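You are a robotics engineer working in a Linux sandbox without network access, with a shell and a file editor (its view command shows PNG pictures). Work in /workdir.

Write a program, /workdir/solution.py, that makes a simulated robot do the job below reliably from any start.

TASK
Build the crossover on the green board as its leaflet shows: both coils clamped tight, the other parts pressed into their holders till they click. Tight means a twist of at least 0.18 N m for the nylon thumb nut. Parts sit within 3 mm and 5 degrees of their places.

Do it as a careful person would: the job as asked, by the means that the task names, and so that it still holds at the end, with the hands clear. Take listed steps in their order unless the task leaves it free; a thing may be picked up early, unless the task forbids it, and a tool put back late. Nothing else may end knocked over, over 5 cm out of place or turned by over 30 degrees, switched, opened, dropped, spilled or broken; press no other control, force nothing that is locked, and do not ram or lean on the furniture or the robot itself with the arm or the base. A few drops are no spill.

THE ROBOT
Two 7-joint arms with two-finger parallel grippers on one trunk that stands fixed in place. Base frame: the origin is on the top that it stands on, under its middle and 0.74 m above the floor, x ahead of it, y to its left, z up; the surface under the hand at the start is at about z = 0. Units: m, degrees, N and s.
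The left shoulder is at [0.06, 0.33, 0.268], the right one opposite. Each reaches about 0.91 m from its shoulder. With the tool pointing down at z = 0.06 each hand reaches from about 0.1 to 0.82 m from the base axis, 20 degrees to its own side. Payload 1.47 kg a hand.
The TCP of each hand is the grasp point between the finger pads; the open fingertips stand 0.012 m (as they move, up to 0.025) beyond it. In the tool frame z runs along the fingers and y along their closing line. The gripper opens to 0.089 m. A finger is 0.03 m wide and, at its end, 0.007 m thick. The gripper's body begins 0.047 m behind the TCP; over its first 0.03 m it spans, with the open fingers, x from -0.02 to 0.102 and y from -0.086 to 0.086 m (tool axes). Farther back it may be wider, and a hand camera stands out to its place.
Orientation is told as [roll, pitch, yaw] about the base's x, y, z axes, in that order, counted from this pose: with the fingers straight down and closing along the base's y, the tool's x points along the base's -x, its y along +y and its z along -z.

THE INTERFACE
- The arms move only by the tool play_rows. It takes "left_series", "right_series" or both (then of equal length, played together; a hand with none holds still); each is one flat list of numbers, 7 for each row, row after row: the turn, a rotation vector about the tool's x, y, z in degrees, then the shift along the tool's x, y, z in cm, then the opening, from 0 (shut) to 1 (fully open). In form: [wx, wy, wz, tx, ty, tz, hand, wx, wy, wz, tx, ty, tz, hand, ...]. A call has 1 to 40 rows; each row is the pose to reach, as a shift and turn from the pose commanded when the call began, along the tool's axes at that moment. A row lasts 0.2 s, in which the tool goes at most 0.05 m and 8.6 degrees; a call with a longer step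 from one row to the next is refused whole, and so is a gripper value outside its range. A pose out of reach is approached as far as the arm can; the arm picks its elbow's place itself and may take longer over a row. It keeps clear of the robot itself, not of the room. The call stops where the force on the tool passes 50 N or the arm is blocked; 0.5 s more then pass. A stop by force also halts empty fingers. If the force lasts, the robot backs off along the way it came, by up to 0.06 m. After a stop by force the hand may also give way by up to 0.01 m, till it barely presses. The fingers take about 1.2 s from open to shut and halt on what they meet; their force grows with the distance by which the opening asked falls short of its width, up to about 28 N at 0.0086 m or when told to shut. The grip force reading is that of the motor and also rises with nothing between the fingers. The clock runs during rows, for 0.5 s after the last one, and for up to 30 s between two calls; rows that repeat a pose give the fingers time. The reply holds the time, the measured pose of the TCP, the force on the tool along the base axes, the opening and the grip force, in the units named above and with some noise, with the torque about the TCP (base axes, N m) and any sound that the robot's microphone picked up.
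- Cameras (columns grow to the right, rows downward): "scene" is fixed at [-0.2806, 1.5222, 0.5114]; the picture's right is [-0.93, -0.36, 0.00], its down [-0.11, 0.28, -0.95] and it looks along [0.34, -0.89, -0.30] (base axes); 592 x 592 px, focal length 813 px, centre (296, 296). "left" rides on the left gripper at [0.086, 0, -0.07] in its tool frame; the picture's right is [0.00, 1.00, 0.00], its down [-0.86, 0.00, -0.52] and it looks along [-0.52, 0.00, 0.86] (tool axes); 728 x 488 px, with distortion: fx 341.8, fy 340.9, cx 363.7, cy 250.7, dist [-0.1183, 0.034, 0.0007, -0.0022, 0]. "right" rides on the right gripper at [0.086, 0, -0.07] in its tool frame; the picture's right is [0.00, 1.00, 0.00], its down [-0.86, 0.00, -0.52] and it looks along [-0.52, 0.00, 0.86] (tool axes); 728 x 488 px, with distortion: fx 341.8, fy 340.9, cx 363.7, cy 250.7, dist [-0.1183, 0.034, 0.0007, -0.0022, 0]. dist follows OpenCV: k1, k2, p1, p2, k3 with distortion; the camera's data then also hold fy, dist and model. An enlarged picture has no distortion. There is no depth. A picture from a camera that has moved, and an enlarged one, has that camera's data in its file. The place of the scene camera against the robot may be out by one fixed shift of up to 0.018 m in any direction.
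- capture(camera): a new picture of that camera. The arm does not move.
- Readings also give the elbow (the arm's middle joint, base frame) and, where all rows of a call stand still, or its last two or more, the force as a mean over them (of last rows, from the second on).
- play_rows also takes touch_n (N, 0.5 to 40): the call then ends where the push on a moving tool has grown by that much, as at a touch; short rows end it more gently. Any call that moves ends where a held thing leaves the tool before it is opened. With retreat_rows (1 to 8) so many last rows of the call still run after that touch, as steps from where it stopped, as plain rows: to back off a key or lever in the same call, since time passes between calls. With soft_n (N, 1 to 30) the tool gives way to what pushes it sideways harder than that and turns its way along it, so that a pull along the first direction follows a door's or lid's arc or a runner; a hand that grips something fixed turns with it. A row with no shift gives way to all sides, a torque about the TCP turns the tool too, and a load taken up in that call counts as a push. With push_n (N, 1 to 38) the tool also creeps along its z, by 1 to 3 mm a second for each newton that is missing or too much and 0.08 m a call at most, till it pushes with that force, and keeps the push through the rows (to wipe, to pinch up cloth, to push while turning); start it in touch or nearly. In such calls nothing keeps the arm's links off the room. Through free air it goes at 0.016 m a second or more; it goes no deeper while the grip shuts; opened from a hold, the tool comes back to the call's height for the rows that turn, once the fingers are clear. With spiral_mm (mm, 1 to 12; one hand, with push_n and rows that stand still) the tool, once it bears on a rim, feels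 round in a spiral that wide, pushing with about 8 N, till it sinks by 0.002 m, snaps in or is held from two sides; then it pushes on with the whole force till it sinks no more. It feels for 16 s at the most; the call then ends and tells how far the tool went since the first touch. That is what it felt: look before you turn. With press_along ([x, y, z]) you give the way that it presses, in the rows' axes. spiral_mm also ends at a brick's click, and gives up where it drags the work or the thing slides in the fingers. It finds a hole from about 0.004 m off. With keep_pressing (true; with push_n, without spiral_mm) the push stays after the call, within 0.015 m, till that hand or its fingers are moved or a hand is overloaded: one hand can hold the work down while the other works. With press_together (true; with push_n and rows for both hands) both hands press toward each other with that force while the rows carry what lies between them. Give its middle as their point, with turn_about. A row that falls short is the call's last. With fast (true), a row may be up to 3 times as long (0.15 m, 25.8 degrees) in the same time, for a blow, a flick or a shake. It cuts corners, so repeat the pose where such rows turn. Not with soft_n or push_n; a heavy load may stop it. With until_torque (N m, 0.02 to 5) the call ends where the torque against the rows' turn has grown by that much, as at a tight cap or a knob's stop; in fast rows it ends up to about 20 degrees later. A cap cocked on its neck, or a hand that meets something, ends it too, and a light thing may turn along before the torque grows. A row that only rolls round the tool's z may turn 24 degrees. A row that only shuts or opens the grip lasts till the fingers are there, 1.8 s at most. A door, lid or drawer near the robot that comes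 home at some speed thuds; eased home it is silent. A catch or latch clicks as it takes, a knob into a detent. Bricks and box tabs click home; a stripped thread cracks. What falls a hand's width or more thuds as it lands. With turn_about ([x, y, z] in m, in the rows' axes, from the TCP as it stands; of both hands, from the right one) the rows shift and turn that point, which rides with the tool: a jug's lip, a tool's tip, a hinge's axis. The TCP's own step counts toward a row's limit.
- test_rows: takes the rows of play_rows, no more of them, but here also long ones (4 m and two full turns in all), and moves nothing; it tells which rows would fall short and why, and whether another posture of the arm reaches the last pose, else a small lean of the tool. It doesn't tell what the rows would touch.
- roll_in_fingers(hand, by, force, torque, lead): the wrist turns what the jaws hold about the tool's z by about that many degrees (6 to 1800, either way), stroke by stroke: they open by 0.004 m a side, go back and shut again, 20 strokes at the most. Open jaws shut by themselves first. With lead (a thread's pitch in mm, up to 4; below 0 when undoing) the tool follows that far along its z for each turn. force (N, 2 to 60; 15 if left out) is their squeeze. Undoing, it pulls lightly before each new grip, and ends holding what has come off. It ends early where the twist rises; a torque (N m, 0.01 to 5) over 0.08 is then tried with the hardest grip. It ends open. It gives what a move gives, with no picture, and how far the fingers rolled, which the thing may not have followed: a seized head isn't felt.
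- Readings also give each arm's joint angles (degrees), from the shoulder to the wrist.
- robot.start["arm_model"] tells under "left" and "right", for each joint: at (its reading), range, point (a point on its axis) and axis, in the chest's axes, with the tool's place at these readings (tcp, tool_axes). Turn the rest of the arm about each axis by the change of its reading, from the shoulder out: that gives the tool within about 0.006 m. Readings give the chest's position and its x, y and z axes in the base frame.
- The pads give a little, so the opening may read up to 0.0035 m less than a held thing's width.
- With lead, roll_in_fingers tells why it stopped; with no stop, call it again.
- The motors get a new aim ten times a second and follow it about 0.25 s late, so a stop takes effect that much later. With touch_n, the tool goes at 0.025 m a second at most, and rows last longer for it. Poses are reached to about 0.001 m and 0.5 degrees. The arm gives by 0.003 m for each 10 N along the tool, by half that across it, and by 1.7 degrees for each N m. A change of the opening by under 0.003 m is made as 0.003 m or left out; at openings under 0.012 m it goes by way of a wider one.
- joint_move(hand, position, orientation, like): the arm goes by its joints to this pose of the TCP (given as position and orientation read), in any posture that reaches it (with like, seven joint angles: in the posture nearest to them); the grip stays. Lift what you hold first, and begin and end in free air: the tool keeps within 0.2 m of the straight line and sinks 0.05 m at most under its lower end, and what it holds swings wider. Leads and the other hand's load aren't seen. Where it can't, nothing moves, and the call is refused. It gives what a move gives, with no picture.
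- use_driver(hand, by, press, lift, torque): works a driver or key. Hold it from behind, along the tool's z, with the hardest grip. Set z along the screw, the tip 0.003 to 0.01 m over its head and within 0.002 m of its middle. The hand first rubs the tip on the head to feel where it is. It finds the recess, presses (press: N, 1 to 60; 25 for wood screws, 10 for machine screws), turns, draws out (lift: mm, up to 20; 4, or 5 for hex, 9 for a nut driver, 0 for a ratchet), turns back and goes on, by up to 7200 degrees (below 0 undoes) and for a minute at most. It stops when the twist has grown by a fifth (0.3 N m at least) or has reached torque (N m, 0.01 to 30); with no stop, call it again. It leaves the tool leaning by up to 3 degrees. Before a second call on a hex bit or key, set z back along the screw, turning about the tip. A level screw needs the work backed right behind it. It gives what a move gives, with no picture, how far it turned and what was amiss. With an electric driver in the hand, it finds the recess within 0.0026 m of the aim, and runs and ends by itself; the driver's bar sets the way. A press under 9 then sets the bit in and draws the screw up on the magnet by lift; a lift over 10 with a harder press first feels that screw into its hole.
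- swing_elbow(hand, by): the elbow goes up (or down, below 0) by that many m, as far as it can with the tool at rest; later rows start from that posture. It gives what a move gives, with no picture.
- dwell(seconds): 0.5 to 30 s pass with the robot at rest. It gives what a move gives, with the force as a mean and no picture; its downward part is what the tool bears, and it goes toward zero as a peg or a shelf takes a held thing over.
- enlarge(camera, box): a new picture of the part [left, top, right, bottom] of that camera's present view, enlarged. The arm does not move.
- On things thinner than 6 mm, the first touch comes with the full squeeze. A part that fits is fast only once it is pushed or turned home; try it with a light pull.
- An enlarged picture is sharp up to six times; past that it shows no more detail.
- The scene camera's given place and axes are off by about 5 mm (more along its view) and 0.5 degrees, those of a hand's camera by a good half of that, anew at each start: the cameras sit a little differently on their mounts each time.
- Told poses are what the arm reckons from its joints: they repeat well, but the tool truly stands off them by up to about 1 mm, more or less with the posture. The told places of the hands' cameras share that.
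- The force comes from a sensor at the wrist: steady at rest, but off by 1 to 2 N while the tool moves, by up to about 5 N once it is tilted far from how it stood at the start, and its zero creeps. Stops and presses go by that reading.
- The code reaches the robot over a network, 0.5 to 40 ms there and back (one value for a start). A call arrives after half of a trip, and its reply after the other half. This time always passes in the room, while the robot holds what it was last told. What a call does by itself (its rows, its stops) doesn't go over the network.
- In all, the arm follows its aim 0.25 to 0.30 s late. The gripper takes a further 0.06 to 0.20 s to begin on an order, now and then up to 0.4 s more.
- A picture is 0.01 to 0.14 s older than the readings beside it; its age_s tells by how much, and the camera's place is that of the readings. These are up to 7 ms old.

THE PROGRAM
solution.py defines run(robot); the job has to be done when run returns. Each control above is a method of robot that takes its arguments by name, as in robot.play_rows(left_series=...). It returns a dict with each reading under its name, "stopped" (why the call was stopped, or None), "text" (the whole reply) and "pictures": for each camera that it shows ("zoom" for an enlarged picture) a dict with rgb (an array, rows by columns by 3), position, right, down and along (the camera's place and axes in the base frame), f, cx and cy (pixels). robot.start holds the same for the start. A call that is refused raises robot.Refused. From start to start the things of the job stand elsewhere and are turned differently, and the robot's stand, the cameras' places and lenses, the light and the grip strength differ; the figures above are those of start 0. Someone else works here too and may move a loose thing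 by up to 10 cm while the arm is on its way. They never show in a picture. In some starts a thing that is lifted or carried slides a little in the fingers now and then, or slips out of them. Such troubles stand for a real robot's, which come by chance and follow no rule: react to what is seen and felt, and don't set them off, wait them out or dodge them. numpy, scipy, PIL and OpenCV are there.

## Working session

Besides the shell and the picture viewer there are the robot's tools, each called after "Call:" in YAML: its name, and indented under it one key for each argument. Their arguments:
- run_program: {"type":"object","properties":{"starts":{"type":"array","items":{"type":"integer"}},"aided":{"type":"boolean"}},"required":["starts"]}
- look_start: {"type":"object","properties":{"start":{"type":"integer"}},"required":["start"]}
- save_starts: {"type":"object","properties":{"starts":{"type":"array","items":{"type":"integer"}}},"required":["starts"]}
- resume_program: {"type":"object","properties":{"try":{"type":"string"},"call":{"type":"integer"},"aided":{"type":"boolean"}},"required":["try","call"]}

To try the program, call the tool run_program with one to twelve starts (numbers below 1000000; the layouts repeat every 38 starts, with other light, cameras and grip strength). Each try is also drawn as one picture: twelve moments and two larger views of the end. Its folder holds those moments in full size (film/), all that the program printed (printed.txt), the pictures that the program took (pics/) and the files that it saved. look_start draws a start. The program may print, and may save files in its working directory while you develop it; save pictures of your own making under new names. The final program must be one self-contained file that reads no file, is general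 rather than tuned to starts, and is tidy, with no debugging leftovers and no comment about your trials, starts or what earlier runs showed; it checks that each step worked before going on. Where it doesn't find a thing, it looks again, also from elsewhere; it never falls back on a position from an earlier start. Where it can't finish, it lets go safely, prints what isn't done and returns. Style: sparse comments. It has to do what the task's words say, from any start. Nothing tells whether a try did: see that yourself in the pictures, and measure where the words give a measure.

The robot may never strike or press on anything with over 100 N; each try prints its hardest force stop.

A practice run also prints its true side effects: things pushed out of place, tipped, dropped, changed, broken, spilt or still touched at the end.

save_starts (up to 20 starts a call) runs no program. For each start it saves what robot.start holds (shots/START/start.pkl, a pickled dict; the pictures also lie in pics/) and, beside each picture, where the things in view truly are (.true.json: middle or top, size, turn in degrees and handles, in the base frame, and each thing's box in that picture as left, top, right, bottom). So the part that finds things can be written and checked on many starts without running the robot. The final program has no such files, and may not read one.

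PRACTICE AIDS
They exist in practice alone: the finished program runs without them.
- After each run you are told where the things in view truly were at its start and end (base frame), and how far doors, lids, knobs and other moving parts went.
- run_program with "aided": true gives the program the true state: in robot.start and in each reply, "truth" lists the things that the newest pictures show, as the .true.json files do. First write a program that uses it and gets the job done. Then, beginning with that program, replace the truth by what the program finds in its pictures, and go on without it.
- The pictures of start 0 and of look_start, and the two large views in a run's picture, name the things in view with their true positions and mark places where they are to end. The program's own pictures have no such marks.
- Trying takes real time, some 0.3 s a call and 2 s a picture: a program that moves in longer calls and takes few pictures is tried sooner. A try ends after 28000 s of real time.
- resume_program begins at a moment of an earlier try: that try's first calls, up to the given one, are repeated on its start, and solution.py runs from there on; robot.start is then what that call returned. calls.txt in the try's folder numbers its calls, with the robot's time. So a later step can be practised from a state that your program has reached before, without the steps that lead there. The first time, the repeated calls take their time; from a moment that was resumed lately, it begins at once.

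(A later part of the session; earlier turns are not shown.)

```bash
cd /workdir && cat src/f_watch.py; cat dev/log.py dev/buildlog.py; cat build.py lg.sh
```

```text
# ---------------------------------------------------------------- keeping track of things

Find = namedtuple('Find', 'merit kind pose views')
SURVEY_HEIGHT = 0.36
# Where the left hand looks from, as x, y and yaw; the right hand's are their mirror images.
OUTLOOKS = [(0.3, 0.2, 0), (0.28, 0.3, -90), (0.44, 0.25, 180), (0.22, 0.1, 180), (0.44, 0.58, 180), (0.2, 0.6, 180),
            (0.28, 0.45, 90)]
LIKELY, SURE = 0.42, 0.58


def apart(matrix, other):
    return np.linalg.norm((matrix - other)[:3, 3])


def rests_alike(matrix, other):
    return apart(matrix, other) < 0.012 and np.abs(matrix[2, :3]) @ np.abs(other[2, :3]) > 0.9


def same_way_round(kind, matrix, other):
    return max((matrix @ flip for flip in alike(kind)), key=lambda flipped: (flipped * other)[:3, 1:3].sum(0) @ (0.1, 1))


class Watcher(Planner):
    def look(self, arm):
        return View(self.robot.capture(camera=arm.name)['pictures'][arm.name], arm, self.arms)

    def look_from(self, goals, arms):
        """A view from one of these tool poses, the earlier the better; none if they are all out of reach."""
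        ways = [(way.cost + 0.15 * rank, way) for arm in arms for rank, way in enumerate(self.ways(arm, goals, OPEN, 0)) if way]
        for _, way in sorted(ways, key=lambda pair: pair[0])[:3]:
            try:
                self.hover(way)
            except NoWay:
                continue
            if way.arm.opening < OPEN - 3 * MM:
                self.grip(way.arm, OPEN)
            return [self.look(way.arm)]
        return []

    def look_round(self, swing=0):
        return [view for arm in self.arms for x, y, yaw in OUTLOOKS for view in self.look_from(
            [downward((x, y * arm.side, SURVEY_HEIGHT), (yaw + swing + more) * arm.side) for more in (0, 15, -15)], [arm])]

    def survey(self):
        """Finds the board, the leaflet, the parts and whatever else stands on the table."""
        for arm in self.arms:
            self.move(arm, shift((SURVEY_HEIGHT - arm.tool[2, 3]) * Z) @ arm.aim)
        views = []
        for swing in (0, 40):
            views += self.look_round(swing)
            for arm in self.arms:
                arm.table_chroma = table_chroma([view for view in views if view.arm is arm])
            self.board = find_board(views)
            if self.board is not None:
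                break
        else:
            raise Stuck('the board is not to be seen')
        foot = find_leaflet(views, self.board)
        self.scenery = [] if foot is None else leaflet_solids(foot)
        self.clutter, self.floor = Clutter(views, board_solids(self.board)[:1]), 0
        self.clutter.clear(self.solids())
        arms = sorted(self.arms, key=lambda arm: arm.side * self.board[1, 3])
        close = [view for arm in arms for yaw in (90, 180, -90) for view in self.look_at_board(arm, yaw)]
        close += [view for view in views if np.linalg.norm(view.eye - self.board[:3, 3]) < 0.6]
        for arm, swing in zip(arms[::-1], (0.5, 0)):
            mine = [view for view in close if view.arm is arm]
            if mine:
                self.board = calibrate(arm, mine, self.board, self.scenery[:2], swing)
        self.things = [Thing(step.kind, self.board, lost=True) for step in STEPS]
        self.place_lost(views, LIKELY)

    def look_at_board(self, arm, yaw):
        inward = unit((arm.base - self.board[:3, 3]) * (1, 1, 0))
        offsets = (0, 0.04, 0.08, -0.04, 0.12, -0.08, 0.16)
        return self.look_from([downward(self.board[:3, 3] + inward * offset + 0.16 * Z, yaw) for offset in offsets], [arm])

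    def is_vacant(self, matrix, skip):
        """Whether a part may have its middle here."""
        solids = TRUNK + self.arms[0].pedestal + self.arms[1].pedestal + board_solids(self.board)[:1] + self.part_solids(skip)
        return (distances(matrix[:3, 3], solids + self.scenery[:2]).min() > 3 * MM
                and matrix[0, 3] > -0.15 and apart(matrix, self.board) < 0.7)

    def spot(self, views, kind, colour, skip=None):
        """Parts of a kind that the views seem to show, apart from those that are known."""
        hiding = board_solids(self.board)[:1] + self.scenery[:2]
        poses = []
        guessed = [guess for view in views for guess in guesses(view, kind, colour, hiding)]
        for _, matrix in sorted(guessed, key=lambda guess: guess[0]):
            if self.is_vacant(matrix, skip) and not any(rests_alike(matrix, other) for other in poses):
                poses.append(matrix)
        return [find for matrix in poses for find in self.examine(views, kind, matrix) if self.is_vacant(find.pose, skip)]

    def examine(self, views, kind, matrix):
        views = sorted((view for view in views if shows(view, kind, matrix, self.scenery[:2])),
                       key=lambda view: np.linalg.norm(view.eye - matrix[:3, 3]))[:4]
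        if not views:
            return []
        matrix, quality, colour, table = fit_resting(views, kind, matrix)
        return [Find((quality + 0.2 * colour * (kind.colour != 'coil')) * min(0.5 + 2 * table, 1), kind, matrix, views)]

    def accept(self, thing, find):
        stayed = not thing.lost and rests_alike(find.pose, thing.pose)
        matrix = same_way_round(thing.kind, find.pose, thing.pose) if stayed else find.pose
        thing.pose, thing.surety = directed(find.views, thing.kind, matrix, min(thing.surety, 6) * stayed)
        thing.lost = False
        self.clutter.clear([solid_of(thing.kind, thing.pose)])

    def place_lost(self, views, least):
        for washed_out in (False, True):
            kinds = dict.fromkeys(thing.kind for thing in self.things if thing.lost)
            finds = [find for kind in kinds for find in self.spot(views, kind, 'any' if washed_out else kind.colour)]
            for find in sorted(finds, key=lambda find: -find.merit):
                thing = next((thing for thing in self.things if thing.lost and thing.kind is find.kind), None)
                if thing and find.merit > least and self.is_vacant(find.pose, thing):
                    self.accept(thing, find)

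    def search(self, thing):
        """Looks for a lost part, first where it was last and then all round."""
        views = []
        for yaw in (180, 90, -90, 0):
            inward = unit((0.3, 0, 0) - thing.pose[:3, 3] * (1, 1, 0))
            goals = [downward(thing.pose[:3, 3] * (1, 1, 0) + inward * offset + height * Z, yaw + swing)
                     for height, offset in ((0.2, 0), (0.25, 0.06), (0.32, 0.14)) for swing in (0, 30, -30)]
            views += self.look_from(goals, self.arms)
            self.place_lost(views, SURE if len(views) < 3 else LIKELY)
            if not thing.lost:
                return
        self.place_lost(views + self.look_round(20), LIKELY)

    def candidates(self, kind):
        for thing in self.things:
            if thing.kind is kind and thing.lost:
                self.search(thing)
        things = [thing for thing in self.things if thing.kind is kind and not thing.seated and not thing.lost]
        if not things:
            raise Stuck(f'the {kind.name} is not to be seen')
        return things

    def sight(self, arm, thing):
        """Finds a part anew from the hand that hovers over it."""
        views = [self.look(arm)]
        finds = self.examine(views, thing.kind, thing.pose)
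        finds += [find for colour in (thing.kind.colour, 'any') for find in self.spot(views, thing.kind, colour, thing)]
        find = max(finds, key=lambda find: find.merit - 0.05 * (not rests_alike(find.pose, thing.pose)), default=None)
        if not find or find.merit < LIKELY:
            thing.lost = True
            raise Trouble(f'the {thing.kind.name} is no longer where it was')
        self.accept(thing, find)

    def see_held(self, view, arm):
        """The pose of the part that an arm holds."""
        kind, matrix = arm.load.kind, arm.tool @ inverse(arm.hold)
        fitted, quality = fit_held(view, kind, matrix, arm.tool)
        return fitted if quality > 0.2 else matrix

    def check_way_round(self, views, arm, matrix):
        thing = arm.load
        thing.pose, thing.surety = directed(views, thing.kind, matrix, min(thing.surety, 8))
        arm.hold = plain_hold(thing.kind, inverse(thing.pose) @ arm.tool)
        if not np.allclose(thing.pose, matrix):
            raise Trouble(f'the {thing.kind.name} is the other way round')

    def inspect(self, arm, over_board=False):
        """Finds how a part sits in the hand, and where the board under it is."""
        view = self.look(arm)
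        matrix = self.see_held(view, arm)
        arm.hold = plain_hold(arm.load.kind, inverse(matrix) @ arm.tool)
        if over_board:
            hiding = self.part_solids() + [solid_of(arm.load.kind, matrix)]
            board, quality = fit_board([view], self.board, on_table(0.0015, 0.3), hiding)
            if quality > 0.35:
                self.board = board

    def inspect_offer(self, giver, taker):
        """Finds the part between the hands from both their cameras."""
        views = [self.look(giver), self.look(taker)]
        matrix = self.see_held(views[0], giver)
        giver.hold = inverse(matrix) @ giver.tool
        middle = nearest_on_ray(views[1].eye, self.see_held(views[1], giver)[:3, 3], views[0].eye, matrix[:3, 3])
        self.check_way_round(views[:1 + (giver.load.kind.shape == 'can')], giver, pose(matrix[:3, :3], middle))
        return giver.tool @ inverse(giver.hold)

import pickle, json, time, os
LOG = open('log.txt', 'w', buffering=1)
def say(*a): LOG.write(' '.join(map(str, a)) + '\n')
np.set_printoptions(precision=1, suppress=True, linewidth=200)
_call = Mover.call
def logged_call(self, control, **k):
    r = _call(self, control, **k)
    if control in ('capture', 'enlarge'): return r
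    h = k.get('hand') or ('left' if 'left_series' in k else 'right'); a = self.arms[h == 'right']
    ex = [l for l in r['text'].split('\n') if not l.startswith(('t:', 'left_', 'right_', 'chest', 'left joints allow', 'right joints allow', 'stops so far'))]
    say('%6.1f' % r['t'], control[:5], h[0], {x: v for x, v in k.items() if x in ('touch_n', 'push_n', 'spiral_mm', 'by', 'soft_n')} or '', a.tool[:3, 3] * 1000, 'F', a.force, 'w%.1f' % (a.width * 1000), 'g%.0f' % r[h + '_grip_force'], np.degrees(a.joints).round().astype(int).tolist() if control[0] == 'j' else '', ' | '.join(ex)[:260])
    if control[0] == 'r' and 'fingers rolled' not in r: say('KEYS', list(r)); r['fingers rolled'] = float(r['text'].split('fingers rolled:')[1].split()[0])
    return r
Mover.call = logged_call
NPIC = [0]
def keep(self, arm, r, tag, **more):
    os.makedirs('data', exist_ok=True); tr = r.get('truth')
    if isinstance(tr, dict): tr = tr['things']
    pickle.dump(dict(pic=list(r['pictures'].values())[0], arm=arm.name, tool=arm.tool, tag=tag, joints=[a.joints for a in self.arms], widths=[a.width for a in self.arms], tools=[a.tool for a in self.arms], holds=[a.hold if a.load else None for a in self.arms], truth=tr, **more), open('data/%03d_%s.pkl' % (NPIC[0], tag), 'wb'))
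    say('   pic', NPIC[0], tag); NPIC[0] += 1
    return tr



@_wrap(Builder, 'fit')
def _(old, self, step):
    os.makedirs('states', exist_ok=True)
    pickle.dump(dict(board=self.board, things=[(t.kind.name, t.pose, t.seated, t.lost, t.surety) for t in self.things], clutter=dict(self.clutter.__dict__, room=None)), open('states/%d.pkl' % STEPS.index(step), 'wb'))
    say('STEP', step.label, step.kind.name, 'cpu %.0f' % time.process_time()); return old(self, step)
@_wrap(Builder, 'wind_up')
def _(old, self):
    old(self); say('END cpu %.0f' % time.process_time())
import sys
mode=sys.argv[1]
S=lambda *f:''.join(open('/workdir/'+x).read() for x in f)
core=('src/a_head.py','src/b_arm.py','src/c_vision.py','src/d_motion.py','src/e_plan.py','src/f_watch.py')
if mode=='dev':
    s=S(*core,'dev/truth.py','dev/log.py','dev/watchlog.py','src/g_build.py','dev/buildlog.py',*sys.argv[2:])
if mode=='final':
    s=S(*core,'src/g_build.py')
open('/workdir/solution.py','w').write(s)
compile(s,'solution.py','exec')
#!/bin/bash
# lg.sh run from to
grep -v "   pic " runs/$1/log.txt | sed 's/: the force on the tool changed.*/ T/;s/  */ /g' | awk -v a=$2 -v b=${3:-99999} '{if($1+0>0)t=$1} t>=a && t<=b' | cut -c1-${W:-200}
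```

```bash
cd /workdir && cat src/c_vision.py | head -290
```

```text
# ---------------------------------------------------------------- pictures

MARGIN = 50
NEAR = np.ones((5, 5), np.uint8)
BEVEL = {'disc': 0.0001, 'box': 0.00023, 'can': 0.001}
HUB = (0.018, 0.018, 0.004)
COMPASS = np.array([heading(yaw)[:2] for yaw in np.arange(0, 360, 22.5)])
HALF_TURN = np.array([turn(yaw * Z) for yaw in range(0, 180, 6)])
FULL_EDGE = 16000
DARK, DIM, BRIGHT = range(3)
TABLE, GREY, GREEN, BLUE, RED, ORANGE, YELLOW = range(7)
# Each hue as logarithms of red and blue over green, counted from the table's.
PALETTE = {
    TABLE: [(0, 0), (0.04, -0.08)],
    GREY: [(-0.14, 0.25)],
    GREEN: [(-0.38, 0.07), (-0.7, -0.08)],
    BLUE: [(-0.3, 0.62), (-0.55, 0.82)],
    RED: [(0.3, 0.17), (0.7, 0.03), (1.2, 0.08)],
    ORANGE: [(0.27, -0.22), (0.45, -0.6), (0.52, -1.1)],
    YELLOW: [(-0.08, -0.45), (0, -0.8), (0.08, -1.2)],
}


def sample(image, pixels):
    grid = np.float32(pixels).reshape(-1, pixels.shape[-2], 2)
    values = cv2.remap(image, grid, None, cv2.INTER_NEAREST if image.dtype == np.uint8 else cv2.INTER_LINEAR)
    return values.reshape(pixels.shape[:-1] + image.shape[2:])


def grown(mask, pixels):
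    brush = cv2.getStructuringElement(cv2.MORPH_ELLIPSE, (2 * abs(pixels) + 1,) * 2)
    return (cv2.dilate if pixels > 0 else cv2.erode)(np.uint8(mask), brush) > 0


class View:
    """A picture from a hand's camera, without distortion."""

    def __init__(self, picture, arm, arms):
        self.arm, self.tool, rgb = arm, arm.tool, picture['rgb']
        self.focal = np.array([picture['f'], picture.get('fy', picture['f'])])
        self.centre = np.array([picture['cx'], picture['cy']])
        self.filled = np.ones(rgb.shape[:2], np.uint8)
        if 'dist' in picture:
            lens = np.vstack([np.c_[np.diag(self.focal), self.centre], Z])
            size = tuple(side + 2 * MARGIN for side in rgb.shape[1::-1])
            maps = cv2.initUndistortRectifyMap(lens, np.array(picture['dist']), None,
                                               lens + np.outer(X + Y, MARGIN * Z), size, cv2.CV_32FC1)
            rgb = cv2.remap(rgb, *maps, cv2.INTER_CUBIC, borderMode=cv2.BORDER_REPLICATE)
            self.filled, self.centre = cv2.remap(self.filled, *maps, cv2.INTER_NEAREST), self.centre + MARGIN
        self.rgb, self.masks = rgb, {}
        self.balls = [each.balls(each.joints[None], each.width) for each in arms]
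        self.fixed = TRUNK + arms[0].pedestal + arms[1].pedestal

    @property
    def camera(self):
        return self.tool @ self.arm.mount

    @property
    def eye(self):
        return self.camera[:3, 3]

    def project(self, points):
        local = placed(inverse(self.camera), points)
        return local[..., :2] / np.maximum(local[..., 2:], 0.01) * self.focal + self.centre

    def on_level(self, pixels, height):
        rays = np.insert((pixels - self.centre) / self.focal, 2, 1, -1) @ self.camera[:3, :3].T
        return self.eye + rays * (height - self.eye[2]) / np.minimum(rays[..., 2:], -0.01)

    def cover(self, solids):
        mask = np.zeros_like(self.filled)
        for solid in solids:
            points = placed(solid.pose, corners(solid))
            points = points[(points - self.eye) @ self.camera[:3, 2] > 0.02]
            if len(points) > 2:
                cv2.fillConvexPoly(mask, cv2.convexHull(np.int32(self.project(points) * 8)), 1, shift=3)
        return mask > 0

    @cached_property
    def shown(self):
        """Where the picture is not taken up by the robot."""
        mask = self.filled & ~self.cover(self.fixed)
        for middles, radii in self.balls:
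            depths = (middles[0] - self.eye) @ self.camera[:3, 2]
            for pixel, radius, depth in zip(self.project(middles[0]), radii, depths):
                if depth > radius + 0.02:
                    cv2.circle(mask, np.int32(pixel), int(self.focal[0] * (radius + 2 * MM) / depth), 0, -1)
        return mask

    def values(self, channels=slice(3)):
        return cv2.GaussianBlur(np.float32(self.rgb[..., channels]) + 12, (0, 0), 0.8)

    def chroma(self):
        tones = np.log(self.values())
        return tones[..., ::2] - tones[..., 1:2]

    def steps(self):
        """Gradients of the tones, with their angles doubled so that both ways across an edge count alike."""
        steps = np.zeros((2, *self.filled.shape), np.float32)
        for values in map(self.values, range(3)):
            level = cv2.dilate(values, NEAR) + cv2.erode(values, NEAR)
            right, down = (cv2.Sobel(values, -1, *order, scale=1 / 4) / level for order in ((1, 0), (0, 1)))
            steps += right ** 2 - down ** 2, 2 * right * down
        return steps / 3

    @cached_property
    def steepness(self):
        return np.sqrt(cv2.magnitude(*self.steps()))

    @cached_property
    def edges(self):
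        """A pyramid of the edges, in which weak and strong ones peak alike."""
        peaks = cv2.dilate(self.steepness, NEAR)
        levels = [np.int16(np.dstack(FULL_EDGE * self.steps() / (peaks ** 2 + 0.018 ** 2)))]
        while len(levels) < 5:
            levels.append(cv2.pyrDown(levels[-1]))
        return levels

    @cached_property
    def hues(self):
        red, blue = cv2.split(self.chroma() - self.arm.table_chroma)
        hues, least = np.zeros_like(self.filled), np.inf
        for hue, colours in PALETTE.items():
            misfit = np.min([(red - r) ** 2 + (blue - b) ** 2 for r, b in colours], 0)
            hues[misfit < least], least = hue, np.minimum(misfit, least)
        return hues

    def contrast(self, values):
        """Logarithm of the values over those of the table nearby."""
        tones, table = np.log(values), np.float32(self.hues == TABLE) + 1e-3
        sums = [cv2.GaussianBlur(cv2.resize(image, None, fx=1 / 8, fy=1 / 8, interpolation=cv2.INTER_AREA), (0, 0), 4)
                for image in (tones * table, table)]
        return tones - cv2.resize(sums[0] / sums[1], tones.shape[::-1])

    @cached_property
    def shades(self):
        return np.uint8(np.digitize(self.contrast(self.values().max(2)), (-1, 0.1)))

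    @cached_property
    def unlike_table(self):
        red, green, blue = (self.contrast(self.values(channel)) for channel in range(3))
        return (np.max([red, green, blue], 0) > 0.18) | (np.hypot(red - green, blue - green) > 0.16) | (self.shades == DARK)


# ---------------------------------------------------------------- fitting shapes to edges

def ring(radius, height, count=48):
    angles = np.linspace(0, 2 * np.pi, count + 1)
    return np.c_[radius * np.cos(angles), radius * np.sin(angles), np.full(count + 1, height)]


def corners(solid):
    if solid.round:
        return np.vstack([ring(solid.round, side * solid.half[2], 24) for side in (1, -1)])
    return np.array(list(product((1, -1), repeat=3))) * solid.half


def pieces(line):
    return np.stack([line[:-1], line[1:]], 1)


def straight(start, end, pitch):
    return pieces(np.linspace(start, end, int(np.linalg.norm(end - start) / pitch) + 4)[1:-1])


def outline(solid, eye, pitch=0.002):
    """The edges of a solid that face the eye, in short pieces."""
    eye, half, lines = placed(inverse(solid.pose), eye), solid.half, []
    if solid.round:
        for side in (1, -1):
            arcs = pieces(ring(solid.round, side * half[2], int(2 * np.pi * solid.round / pitch) + 8))
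            lines.append(arcs[(side * eye[2] > half[2]) | (arcs.mean(1)[:, :2] @ eye[:2] > solid.round ** 2)])
            swing = side * np.arccos(solid.round / max(np.hypot(*eye[:2]), solid.round))
            foot = solid.round * heading(np.degrees(np.arctan2(eye[1], eye[0]) + swing))
            lines.append(straight(foot - half * Z, foot + half * Z, pitch)[:None if swing else 0])
    else:
        for axis, *sides in product(range(3), (1, -1), (1, -1)):
            outward, way = np.roll((0, *sides), axis), np.roll(X, axis)
            if (outward * eye > half).any():
                lines.append(straight((outward - way) * half, (outward + way) * half, pitch))
    return placed(solid.pose, np.vstack(lines))


def polygon(*points):
    return np.vstack([np.linspace(start, end, 4)[:-1] for start, end in zip(points, points[1:])] + [points[-1]]) * MM


def fittings(kind):
    """Outlines of the holes and metal pieces on a part, each with the normal of its face."""
    length, depth, height = np.array(kind.size) / 2
    if kind.shape == 'disc':
        holes = [(ring(0.0028 if kind is NUT else 0.0033, side * height, 12), side * Z) for side in (1, -1)]
        return holes + [(ring(HUB[0] / 2, -height, 24), -Z)] * (kind is NUT)
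    if kind.shape == 'can':
        return [(ring(length - 0.0025, height, 32), Z)]
    contact = polygon((0, 3, 2), (0, 3, 6), (0, -3, 6), (0, -3, 2))
    lines = [(contact + (side * length, 0, -height), side * X) for side in (1, -1)]
    for x in (0.006, -0.006) if kind is PLUG else ():
        hole = polygon((-2.75, 0, 0), (2.75, 0, 0), (2.75, 0, 5.5), (-2.75, 0, 5.5), (-2.75, 0, 0))
        lines += [(hole + (x, depth, 0), Y), (ring(0.0026, height + 0.0003, 10) + x * X, Z)]
    return lines


def lettering(kind):
    """Points in the band of print on a part, each with the normal of its face."""
    length, depth, height = kind.size
    if kind.shape == 'can':
        return [(normal * length / 2 + (0.16 * height + z) * Z, normal) for normal in ring(1, 0, 40) for z in (MM, -MM)]
    spots = product((1, -1), np.arange(-0.3 * length, 0.3 * length, 0.0015), (MM, -MM)) if kind is not PLUG else ()
    return [((x, side * depth / 2, 0.23 * height + z), side * Y) for side, x, z in spots]


def part_edges(kind, matrix, eye, plain):
    """The edges of a part that face the eye; when plain, without the marks that tell which way round it is."""
    local, size = placed(inverse(matrix), eye), np.array(kind.size)
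    if kind is NUT:
        edges = outline(block(shift(HUB[2] / 2 * Z), size - (0.001, 0.001, HUB[2]), True), local)
    else:
        edges = outline(block(np.eye(4), size - 2 * BEVEL[kind.shape] * (Z if kind.shape == 'can' else 1), kind.shape != 'box'), local)
    if kind.shape == 'can':
        near = (np.abs(edges[..., 2] * np.sign(local[2]) - size[2] / 2 + BEVEL['can']) < 1e-6).all(1) & (abs(local[2]) > size[2] / 2)
        edges[near] *= 1 + 2 * BEVEL['can'] * np.array((-1, -1, 1)) / size
    if not plain or kind.shape == 'disc':
        edges = np.vstack([edges] + [pieces(line) for line, normal in fittings(kind) if unit(local - line[0]) @ normal > 0.2])
    return placed(matrix, edges)


def alike(kind):
    """Turns that change which way round a part is, and leave its outline as it is."""
    return [np.eye(4), turn(180 * Y), turn(180 * Z), turn(180 * X)][:4 if kind is PLUG else 2]


def mark_evidence(view, kind, matrix):
    """Counts the print and fittings that show where this pose has them, less those that are missing."""
    marks = lettering(kind) + [(point, normal) for line, normal in fittings(kind) for point in line]
    points, normals = (np.array(column) for column in zip(*marks))
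    facing = (unit(placed(inverse(matrix), view.eye) - points) * normals).sum(1)
    pixels = view.project(placed(matrix, points))
    scale = view.focal[0] * MM / np.linalg.norm(view.eye - matrix[:3, 3])
    near = pixels + scale / 4 * COMPASS[::2, None]
    weights = np.clip(2 * facing - 0.5, 0, 1) * sample(view.filled, pixels)
    seen, shine = np.clip(sample(view.steepness, near).max(0) / 0.04 - 1, -0.5, 1), 0
    if kind.shape == 'can':
        red, top = np.log(view.values(0)), normals[:, 2] > 0
        crest = np.linalg.norm(sample(view.edges[0], near) / FULL_EDGE, axis=2).max(0)
        seen[top], weights[top] = np.clip(5 * crest[top] - 3, -1, seen[top]), weights[top] * (facing[top] > 0.6)
        disc = sample(red, view.project(placed(matrix, points[top] * (0.5, 0.5, 1)))).mean()
        sleeve = np.median(sample(red, pixels[~top & (facing > facing[~top].max() - 0.5)]))
        shine = 12 * np.clip((disc - sleeve) / 0.3 - 1, -1, 1) * np.interp(facing[-1], (0.1, 0.3, 0.6, 0.7), (0, 1, 1, 0))
    return (seen @ weights * min(scale / 2, 1) + shine) * min(scale / 2, 1)


def directed(views, kind, matrix, bias=0):
    """Of the poses that look alike in shape, the one that the marks bear out, and by how much."""
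    if kind.shape == 'disc':
        return matrix, np.inf
    evidence = [sum(mark_evidence(view, kind, matrix @ flip) for view in views) for flip in alike(kind)]
    evidence[0] += bias
    best, second = np.argsort(evidence)[:-3:-1]
    return matrix @ alike(kind)[best], evidence[best] - evidence[second]


def rims(board, margin=0.0):
    solids = []
    for kind, _, place in STEPS:
        if kind.shape != 'disc':
            rim, height = 2 * (RIM_WIDTH[kind.shape] + margin), RIM_HEIGHT[kind.shape]
            size = (kind.size[1] + rim, kind.size[0] + rim, height)
            solids.append(block(board @ shift(place + height / 2 * Z), size, kind.shape == 'can'))
    return solids


def board_edges(board, eye):
    sheet = block(board, (*np.multiply(BOARD_HALF, 2), 0))
    mouths = [block(solid.pose @ shift(solid.half * Z), solid.half * (2, 2, 0), solid.round > 0) for solid in rims(board, -0.003)]
    tops = [outline(solid, placed(solid.pose, Z), 0.004) for solid in [sheet] + mouths]
    return np.vstack(tops + [outline(solid, eye, 0.004) for solid in rims(board)])


def evolve(merit, size, count, rounds):
    """The offset, in standard deviations, at which a merit is greatest."""
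    random, mean, root = np.random.default_rng(0), np.zeros(size), np.eye(size)
    for number in range(rounds):
        tries = mean + random.normal(size=(count * (1 if number else 3), size)) @ root.T
        best = tries[np.argsort(-merit(tries, root))[:count // 8]]
        root = np.linalg.cholesky((best - mean).T @ (best - mean) / len(best) + 1e-8 * np.eye(size))
        mean = best.mean(0)
    return mean
```

```bash
cd /workdir && cat src/c_vision.py | tail -n +291; cat dev/watchlog.py
```

```text
def align(sights, spread, caution=0.003, count=160, rounds=16):
    """Small moves that lay edges onto those in the pictures, and how well they then lie.

    A sight is a view, the edges' pieces and the frames in which they may move. For each frame the
    spread gives how far, as three shifts and three turns.
    """
    spread, fits = np.ravel(spread), []
    for view, edges, frames in sights:
        points, ends = edges.mean(1), view.project(edges)
        pixels, (right, down) = view.project(points), (ends[:, 1] - ends[:, 0]).T
        moves = [np.broadcast_to(axis, points.shape) if shifts else np.cross(np.radians(axis), points - matrix[:3, 3])
                 for matrix in frames for shifts in (True, False) for axis in matrix[:3, :3].T]
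        slopes = [(view.project(points + 1e-3 * far * move) - pixels) * 1e3 for far, move in zip(spread, moves) if far]
        facing = np.c_[down ** 2 - right ** 2, -2 * right * down] / (np.hypot(right, down)[:, None] + 1e-6)
        if len(edges):
            fits.append((view, np.float32(pixels), np.float32(slopes).reshape(len(slopes), -1), np.float32(facing)))
    length = FULL_EDGE * sum(np.linalg.norm(facing, axis=1).sum() for *_, facing in fits) + 1e-6

    def agreement(tries, root):
        total = np.zeros(len(tries))
        for view, pixels, slopes, facing in fits:
            level = int(np.clip(np.log2(np.sqrt(((root.T @ slopes) ** 2).sum(0).mean()) + 1e-6), 0, 4))
            moved = pixels + (np.float32(tries) @ slopes).reshape(len(tries), -1, 2)
            total += sample(view.edges[level], moved / 2 ** level).reshape(len(tries), -1) @ facing.ravel() * 1.6 ** level
        return total / length

    size = np.count_nonzero(spread)
    best = evolve(lambda tries, root: agreement(tries, root) - caution * (tries ** 2).sum(1), size, count, rounds)
    offsets = np.zeros(len(spread))
    offsets[spread > 0] = best * spread[spread > 0]
    return [shift(row[:3]) @ turn(row[3:]) for row in offsets.reshape(-1, 6)], agreement(best[None], np.zeros((size, size)))[0]


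def in_sight(view, edges, solids=()):
    return edges[sample(view.shown & ~view.cover(solids), view.project(edges.mean(1))) > 0]


# ---------------------------------------------------------------- finding things

def ground(xs, ys, pitch):
    return np.dstack(np.meshgrid(np.arange(*xs, pitch), np.arange(*ys, pitch), 0, indexing='ij'))


def readings(views, image, points):
    """What each view's image holds at some points; NaN where it does not show them."""
    values = []
    for view in views:
        pixels = view.project(points)
        value = np.float32(sample(image(view), pixels))
        value[sample(view.shown, pixels) == 0] = np.nan
        values.append(value)
    return np.array(values)


def share(values):
    """Mean over the views that show a point."""
    return np.nansum(values, 0) / np.maximum(np.isfinite(values).sum(0), 1)


def table_chroma(views):
    colours = readings(views, View.chroma, ground((0.1, 0.45), (-0.35, 0.35), 0.01)).reshape(-1, 2)
    middle = np.nanmedian(colours, 0)
    return np.median(colours[np.linalg.norm(colours - middle, axis=1) < 0.1], 0)


def on_table(far, swing):
    return far, far, 0, 0, 0, swing


def fit_board(views, board, spread, solids=()):
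    (move,), quality = align([(view, in_sight(view, board_edges(board, view.eye), solids), [board]) for view in views], spread, 0)
    return board @ move, quality


def find_board(views):
    cells = ground((0, 0.7), (-0.7, 0.7), 0.005) + BOARD_TOP * Z
    green = share(readings(views, lambda view: np.uint8(view.hues == GREEN), cells)) > 0.3
    count, labels, stats, _ = cv2.connectedComponentsWithStats(np.uint8(grown(grown(green, 3), -3)))
    if count < 2:
        return None
    patch = cells[labels == 1 + stats[1:, cv2.CC_STAT_AREA].argmax()]
    middle, (first, second), yaw = cv2.minAreaRect(np.float32(patch[:, :2]))
    guesses = [shift((*middle, BOARD_TOP)) @ turn((yaw + 90 * (first > second) + half) * Z) for half in (0, 180)]
    board, quality = max((fit_board(views, guess, on_table(0.008, 3)) for guess in guesses), key=lambda fit: fit[1])
    return board if quality > 0.15 else None


def calibrate(arm, views, board, solids, swing):
    """Finds how an arm's camera sits on its mount from views of the board; returns where they show the board."""
    for part in (1, 0.5, 0.25):
        sights = [(view, in_sight(view, board_edges(board, view.eye), solids), [board, view.camera]) for view in views]
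        spread = part * np.array([on_table(0.003, swing), (0.002,) * 3 + (0.3,) * 3])
        (move, slip), _ = align(sights, spread, 0, 240, 26)
        board, arm.mount = board @ move, arm.mount @ inverse(slip)
    return board


def find_leaflet(views, board):
    """The frame at the middle of the leaflet's foot, if it stands behind the board."""
    half, lean = LEAFLET_SIZE[0] / 2, turn(LEAFLET_LEAN * Y)
    border = np.array([(0, y, 0.012) for y in np.linspace(-half, half, 16)[1:-1]]
                      + [(0, y, z) for y in (0.012 - half, half - 0.012) for z in np.linspace(0.02, 0.12, 6)])
    beside = np.vstack([border[:14] * (1, 1, 0) - 0.012 * X, placed(lean, border[14:] * (1, 1.12, 1))])
    points = np.vstack([placed(lean, border), beside])
    guess = shift(board[:3, 3] * (1, 1, 0) + 0.2 * X)

    def foot(offset):
        return guess @ shift((0.05 * offset[0], 0.1 * offset[1], 0)) @ turn(8 * offset[2] * Z)

    def merit(tries, _=None):
        hues = readings(views, lambda view: view.hues, np.array([placed(foot(offset), points) for offset in tries]))
        wanted = np.repeat([GREY, TABLE], len(border))
        return share(np.where(np.isnan(hues), np.nan, hues == wanted)).mean(1)

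    best = evolve(merit, 3, 200, 10)
    return foot(best) if merit([best])[0] > 0.75 else None


def resting(kind):
    """Ways in which a part can rest on the table, leaving out those that look alike."""
    return [shift(reach_along(kind, rest, Z) * Z) @ rest for rest in (turn(90 * X), np.eye(4), turn(90 * Y))[:2 + (kind.shape == 'box')]]


def coloured(view, colour):
    """Where a view has the colour of a kind of part."""
    if colour not in view.masks:
        hues, shades = view.hues, view.shades
        if colour == 'any':
            mask = view.unlike_table
        elif colour == 'white':
            mask = (hues == GREY) & (shades == BRIGHT)
        elif colour == 'black':
            mask = (hues == GREY) & (shades == DIM) | (shades == DARK)
        elif colour == 'coil':
            mask = (hues == GREY) | (hues == ORANGE) | (shades == DARK)
        else:
            mask = hues == {'green': GREEN, 'blue': BLUE, 'red': RED, 'orange': ORANGE, 'yellow': YELLOW}[colour]
        view.masks = {colour: np.uint8(grown(grown(mask, 2), -2))}
    return view.masks[colour]


def guesses(view, kind, colour, solids):
    """Poses of a part that would explain the blots of a colour in a view, each with its misfit."""
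    mask = grown(grown(coloured(view, colour) & view.shown & ~view.cover(solids), -1), 1)
    shape, found = corners(solid_of(kind, np.eye(4))), []
    for contour in cv2.findContours(np.uint8(mask), cv2.RETR_EXTERNAL, cv2.CHAIN_APPROX_SIMPLE)[0]:
        extent = (contour[:, 0] @ COMPASS.T).max(0) + 0.5
        middle = extent @ COMPASS / 8
        place = view.on_level(middle, 0.01)
        scale = view.focal[0] / ((place - view.eye) @ view.camera[:3, 2])
        if scale < 400 or not 0.5 < 2 * (extent - COMPASS @ middle).max() / scale / np.linalg.norm(kind.size) < 1.4:
            continue
        for rest in resting(kind):
            place = view.on_level(middle, rest[2, 3]) * (1, 1, 0)
            poses = shift(place) @ HALF_TURN @ rest
            errors = extent - (view.project(shape @ poses[:, :3, :3].transpose(0, 2, 1) + poses[:, None, :3, 3]) @ COMPASS.T).max(1)
            misfits = (errors - errors @ COMPASS @ COMPASS.T / 8).std(1) / scale + np.abs(errors.mean(1)) / scale / 2
            if misfits.min() < 0.004:
                found.append((misfits.min(), poses[misfits.argmin()]))
    return found


def colour_match(view, kind, matrix):
    """How much of the part's colour there is inside its outline, and how much table around it."""
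    inside = view.project(placed(matrix, np.array(list(product((-0.3, -0.1, 0.1, 0.3), repeat=3))) * kind.size))
    border = view.project(placed(matrix, corners(solid_of(kind, np.eye(4))))) - inside.mean(0)
    around = inside.mean(0) + 1.35 * (border @ COMPASS.T).max(0)[:, None] * COMPASS
    mask = coloured(view, kind.colour)
    return (sample(mask, inside).mean() - sample(mask & view.shown, around).mean(),
            (sample(view.hues, around) == TABLE).mean())


def shows(view, kind, matrix, solids=()):
    pixels = view.project(placed(matrix, corners(solid_of(kind, np.eye(4)))))
    return sample(view.shown & ~view.cover(solids), pixels).mean() > 0.7


def fit_part(views, kind, matrix, spread, tool=None):
    """A part's pose near the given one, and how well the views bear it out. With a tool, the spread is in its axes."""
    def refine(matrix, part):
        pivot = pose(np.eye(3) if tool is None else tool[:3, :3], matrix[:3, 3])
        sights = [(view, part_edges(kind, matrix, view.eye, tool is None), [pivot]) for view in views]
        if tool is None:
            sights = [(view, in_sight(view, edges), frames) for view, edges, frames in sights]
        (move,), quality = align(sights, part * np.array(spread), count=32 * np.count_nonzero(spread), rounds=12)
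        return pivot @ move @ inverse(pivot) @ matrix, quality

    return max(refine(matrix, 0.3), refine(refine(matrix, 1)[0], 0.3), key=lambda fit: fit[1])


def fit_resting(views, kind, matrix):
    swings = kind.shape == 'box' or abs(matrix[2, 2]) < 0.5
    matrix, quality = fit_part(views, kind, matrix, on_table(0.004, 8 * swings))
    return matrix, quality, *np.mean([colour_match(view, kind, matrix) for view in views], 0)


def fit_held(view, kind, matrix, tool):
    """A held part's pose; it is taken to have turned, or to have moved along the line of sight, only on good evidence."""
    moved, quality = fit_part([view], kind, matrix, (0.004, 0.001, 0.004, 0, 0, 0), tool)
    turned, better = fit_part([view], kind, matrix, (0.004, 0.001, 0.004, 2, 6, 2), tool)
    turned = nearest_alike(kind, turned, matrix)
    if better > quality + 0.03 and np.linalg.norm(rotation_of(inverse(matrix) @ turned)) > 5:
        moved, quality = turned, better
    ray, stiffness = unit(moved[:3, 3] - view.eye), np.array((1, 1, 0.15))
    back = (ray * stiffness) @ (matrix - moved)[:3, 3] / ((ray * stiffness) @ ray + 0.4)
    return shift(ray * back) @ moved, quality


def nearest_on_ray(eye, point, other_eye, other_point):
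    ways = np.column_stack([point - eye, other_eye - other_point])
    return eye + ways[:, 0] * np.linalg.lstsq(ways, other_eye - eye, rcond=None)[0][0]


# ---------------------------------------------------------------- other things on the table

def bare_table(view, known):
    """Where a view shows the table, or known things that lie low on it."""
    plain = (view.hues == TABLE) & (np.abs(view.chroma()[..., 0] - view.arm.table_chroma[0]) < 0.13) & (view.shown > 0)
    plain = grown(grown(plain & ~grown(view.steepness > 0.045, 1), -1), 1)
    _, labels, stats, _ = cv2.connectedComponentsWithStats(np.uint8(plain), connectivity=4)
    areas = np.r_[0, stats[1:, cv2.CC_STAT_AREA]]
    return np.uint8(grown((areas > areas.max() / 2)[labels], 2) | view.cover(known))


class Clutter:
    """The space through which no view sees the table, as heights over a grid."""
    CELL = 0.01
    LEVELS = (np.arange(40) + 0.5) * CELL

    def __init__(self, views, known):
        self.cells = ground((0, 0.7), (-0.9, 0.9), self.CELL)
        masks = {view: bare_table(view, known) for view in views}
        self.bare = share(readings(views, masks.get, self.cells)) > 0
        self.heights, standing = np.zeros(self.bare.shape), ~self.bare
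        for level in self.LEVELS[self.LEVELS < SURVEY_FLOOR]:
            seen = readings(views, masks.get, self.cells + level * Z)
            standing &= np.isfinite(seen).any(0) & (share(seen) == 0)
            self.heights += standing * self.CELL
        self.heights *= grown(grown(self.heights > 0, -1), 2)
        self.room = None

    def clear(self, solids):
        near = distances(self.cells, solids).min(-1) < 0.015
        if self.heights[near].any():
            self.heights[near], self.room = 0, None

    def gaps(self, points):
        if self.room is None:
            self.room = (distance_transform_edt(self.LEVELS > self.heights[..., None]) - 0.5) * self.CELL
        index = (points - self.cells[0, 0] - self.LEVELS[0] * Z) / self.CELL
        return map_coordinates(self.room, np.moveaxis(index, -1, 0), order=1, mode='nearest')

# development only: logs what the watcher finds against the truth
def _wrap(cls, name):
    def deco(f):
        old = getattr(cls, name)
        setattr(cls, name, lambda self, *a, **k: f(old, self, *a, **k))
    return deco
TAG = ['survey', {}]; TRUTH = [None]; SEEN = []
def nearest_true(kind, M):
    return min([t for t in (TRUTH[0] or []) if kind_of(t) is kind], key=lambda t: np.linalg.norm(M[:3, 3] - t['centre']), default=None)
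def versus(kind, M, axes=np.eye(3)):
    t = nearest_true(kind, M)
    if not t: return 'no truth'
    P = pose_of(t); e = (M[:3, 3] - t['centre']) @ axes * 1000
    dz = np.degrees(np.arccos(np.clip(P[:3, 2] @ M[:3, 2], -1, 1))); dy = np.degrees(np.arccos(np.clip(P[:3, 1] @ M[:3, 1], -1, 1)))
    tilt = np.degrees(np.arccos(np.clip(M[2, 2], -1, 1)))
    return 'err %s dz%.0f dy%.0f tilt %.0f/%s%s' % (e, dz, dy if kind.shape == 'box' else 0, tilt, t['tilt'], ' BIGERR' if np.linalg.norm(e) > 3.5 else '')
@_wrap(Watcher, 'look')
def _(old, self, arm):
    r = self.robot.capture(camera=arm.name); TRUTH[0] = keep(self, arm, r, TAG[0], mounts=[a.mount for a in self.arms], board=self.board, **TAG[1])
    for t in TRUTH[0] or []:
        if TAG[0] == 'survey' and not any(o['name'] == t['name'] and np.allclose(o['centre'], t['centre'], atol=.005) for o in SEEN): SEEN.append(t)
    return View(r['pictures'][arm.name], arm, self.arms)
@_wrap(Watcher, 'look_at_board')
def _(old, self, *a):
    TAG[:] = 'board', {}; return old(self, *a)
@_wrap(Watcher, 'survey')
def _(old, self):
    pickle.dump({k: v for k, v in self.robot.start.items() if k != 'pictures'}, open('start.pkl', 'wb'))
    old(self); json.dump(SEEN, open('seen.json', 'w')); TRUTH[0] = SEEN
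    pickle.dump([dict(mount=a.mount, table_chroma=a.table_chroma, board=self.board) for a in self.arms], open('calib.pkl', 'wb'))
    pickle.dump(dict(scenery=[tuple(s) for s in self.scenery], clutter=self.clutter.__dict__, board=self.board, things=[(t.kind.name, t.pose, t.lost, t.surety) for t in self.things]), open('world.pkl', 'wb'))
    say('BOARD', self.board[:3, 3] * 1000, rotation_of(self.board), 'leaflet', bool(self.scenery), 'cpu %.0f' % time.process_time())
    for t in self.things: say('  THING', t.kind.name, t.pose[:3, 3] * 1000, 'LOST' if t.lost else versus(t.kind, t.pose), 'sure %.0f' % t.surety)
@_wrap(Watcher, 'search')
def _(old, self, thing):
    TAG[:] = 'search', dict(kind=thing.kind.name, guess=thing.pose); say('   SEARCH', thing.kind.name, thing.pose[:3, 3] * 1000)
    old(self, thing); say('   FOUND' if not thing.lost else '   NOTFOUND', thing.pose[:3, 3] * 1000, versus(thing.kind, thing.pose), nearest_true(thing.kind, thing.pose))
@_wrap(Watcher, 'accept')
def _(old, self, thing, find):
    before = thing.pose; old(self, thing, find)
    if TAG[0] != 'board': say('   accept', thing.kind.name, 'merit %.2f sure %.0f' % (find.merit, thing.surety), versus(thing.kind, thing.pose), 'MOVED %.0f' % (apart(before, thing.pose) * 1000) if apart(before, thing.pose) > .006 else '')
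@_wrap(Watcher, 'sight')
def _(old, self, arm, thing):
    TAG[:] = 'sight', dict(kind=thing.kind.name, guess=thing.pose); old(self, arm, thing)
_fit_held = fit_held
def fit_held(view, kind, matrix, tool):
    M, q = _fit_held(view, kind, matrix, tool); d = (M - matrix)[:3, 3] @ tool[:3, :3] * 1000
    say('   held q%.2f' % q, 'slid', d, 'rot', rotation_of(inverse(tool) @ M @ inverse(matrix) @ tool), 'SLID' if np.linalg.norm(d) > 3 else '')
    return M, q
@_wrap(Watcher, 'inspect')
def _(old, self, arm, over_board=False):
    TAG[:] = 'seat' if over_board else 'held', dict(kind=arm.load.kind.name, guess=arm.tool @ inverse(arm.hold)); B = self.board
    old(self, arm, over_board); say('   inhand', arm.load.kind.name, versus(arm.load.kind, arm.tool @ inverse(arm.hold), arm.tool[:3, :3]), 'board', (self.board - B)[:2, 3] * 1000)
@_wrap(Watcher, 'inspect_offer')
def _(old, self, giver, taker):
    TAG[:] = 'offer', dict(kind=giver.load.kind.name, guess=giver.tool @ inverse(giver.hold))
    try: return old(self, giver, taker)
    finally: say('   offer', giver.load.kind.name, versus(giver.load.kind, giver.tool @ inverse(giver.hold), giver.tool[:3, :3]), 'sure %.0f' % giver.load.surety)
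_print = print
def print(*a):
    _print(*a); say('PRINT', *a)
```

```bash
cd /workdir && for s in 11 28 29 30 32 33 34 35; do echo "== $s"; grep -E "PRINT|BIGERR|MOVED|SLID|SEARCH|FOUND|END|LOST" runs/029_start$s/log.txt | cut -c1-210; done
```

```text
== 11
PRINT R2: no clear route for the left arm
PRINT R2: no clear route for the left arm
END cpu 85
== 28
   accept black capacitor merit 0.75 sure 13 err [ 4.9 -2.4  0. ] dz179 dy0 tilt 90/90 BIGERR 
   accept black capacitor merit 0.73 sure 13 err [ 5.3 -2.3  0. ] dz179 dy0 tilt 90/90 BIGERR 
   inhand black capacitor err [ 2.7  0.3 -2.8] dz1 dy0 tilt 90/90 BIGERR board [0. 0.]
   accept black capacitor merit 0.81 sure 18 err [0.1 0.  0. ] dz0 dy0 tilt 90/90 MOVED 6
END cpu 46
== 29
END cpu 51
== 30
PRINT C3: the red capacitor is not where it can be taken
PRINT C3: joint_move was refused: it found no way there; nothing moved
PRINT C3: joint_move was refused: it found no way there; nothing moved
END cpu 90
== 32
PRINT OUT: joint_move was refused: it found no way there; nothing moved
PRINT OUT: joint_move was refused: it found no way there; nothing moved
PRINT C3: the red capacitor slipped out of the right hand
   SEARCH red capacitor [345.3 229.4  95.5]
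   accept red capacitor merit 0.72 sure 17 err [-0.3  0.3  0. ] dz0 dy0 tilt 90/90 MOVED 87
   FOUND [365.7 228.3  11. ] err [-0.3  0.3  0. ] dz0 dy0 tilt 90/90 {'name': 'film capacitor', 'centre': [0.366, 0.228, 0.011], 'size': [0.042, 0.022, 0.032], 'yaw': -125.0, 'tilt': 90, 'foot_top_z': [0.0, 0.0
   held q0.56 slid [ 0.5 -0.2  3.4] rot [0. 0. 0.] SLID
   held q0.60 slid [-0.  -0.1  3.5] rot [0. 0. 0.] SLID
END cpu 52
== 33
   held q0.46 slid [2.1 0.  2.4] rot [0. 0. 0.] SLID
   held q0.61 slid [-1.8 -0.9  2.8] rot [0. 0. 0.] SLID
   held q0.57 slid [-0.4  0.1  4.2] rot [0. 0. 0.] SLID
END cpu 46
== 34
PRINT C3: joint_move was refused: it found no way there; nothing moved
END cpu 51
== 35
PRINT C1: the blue capacitor is the other way round
END cpu 49
```

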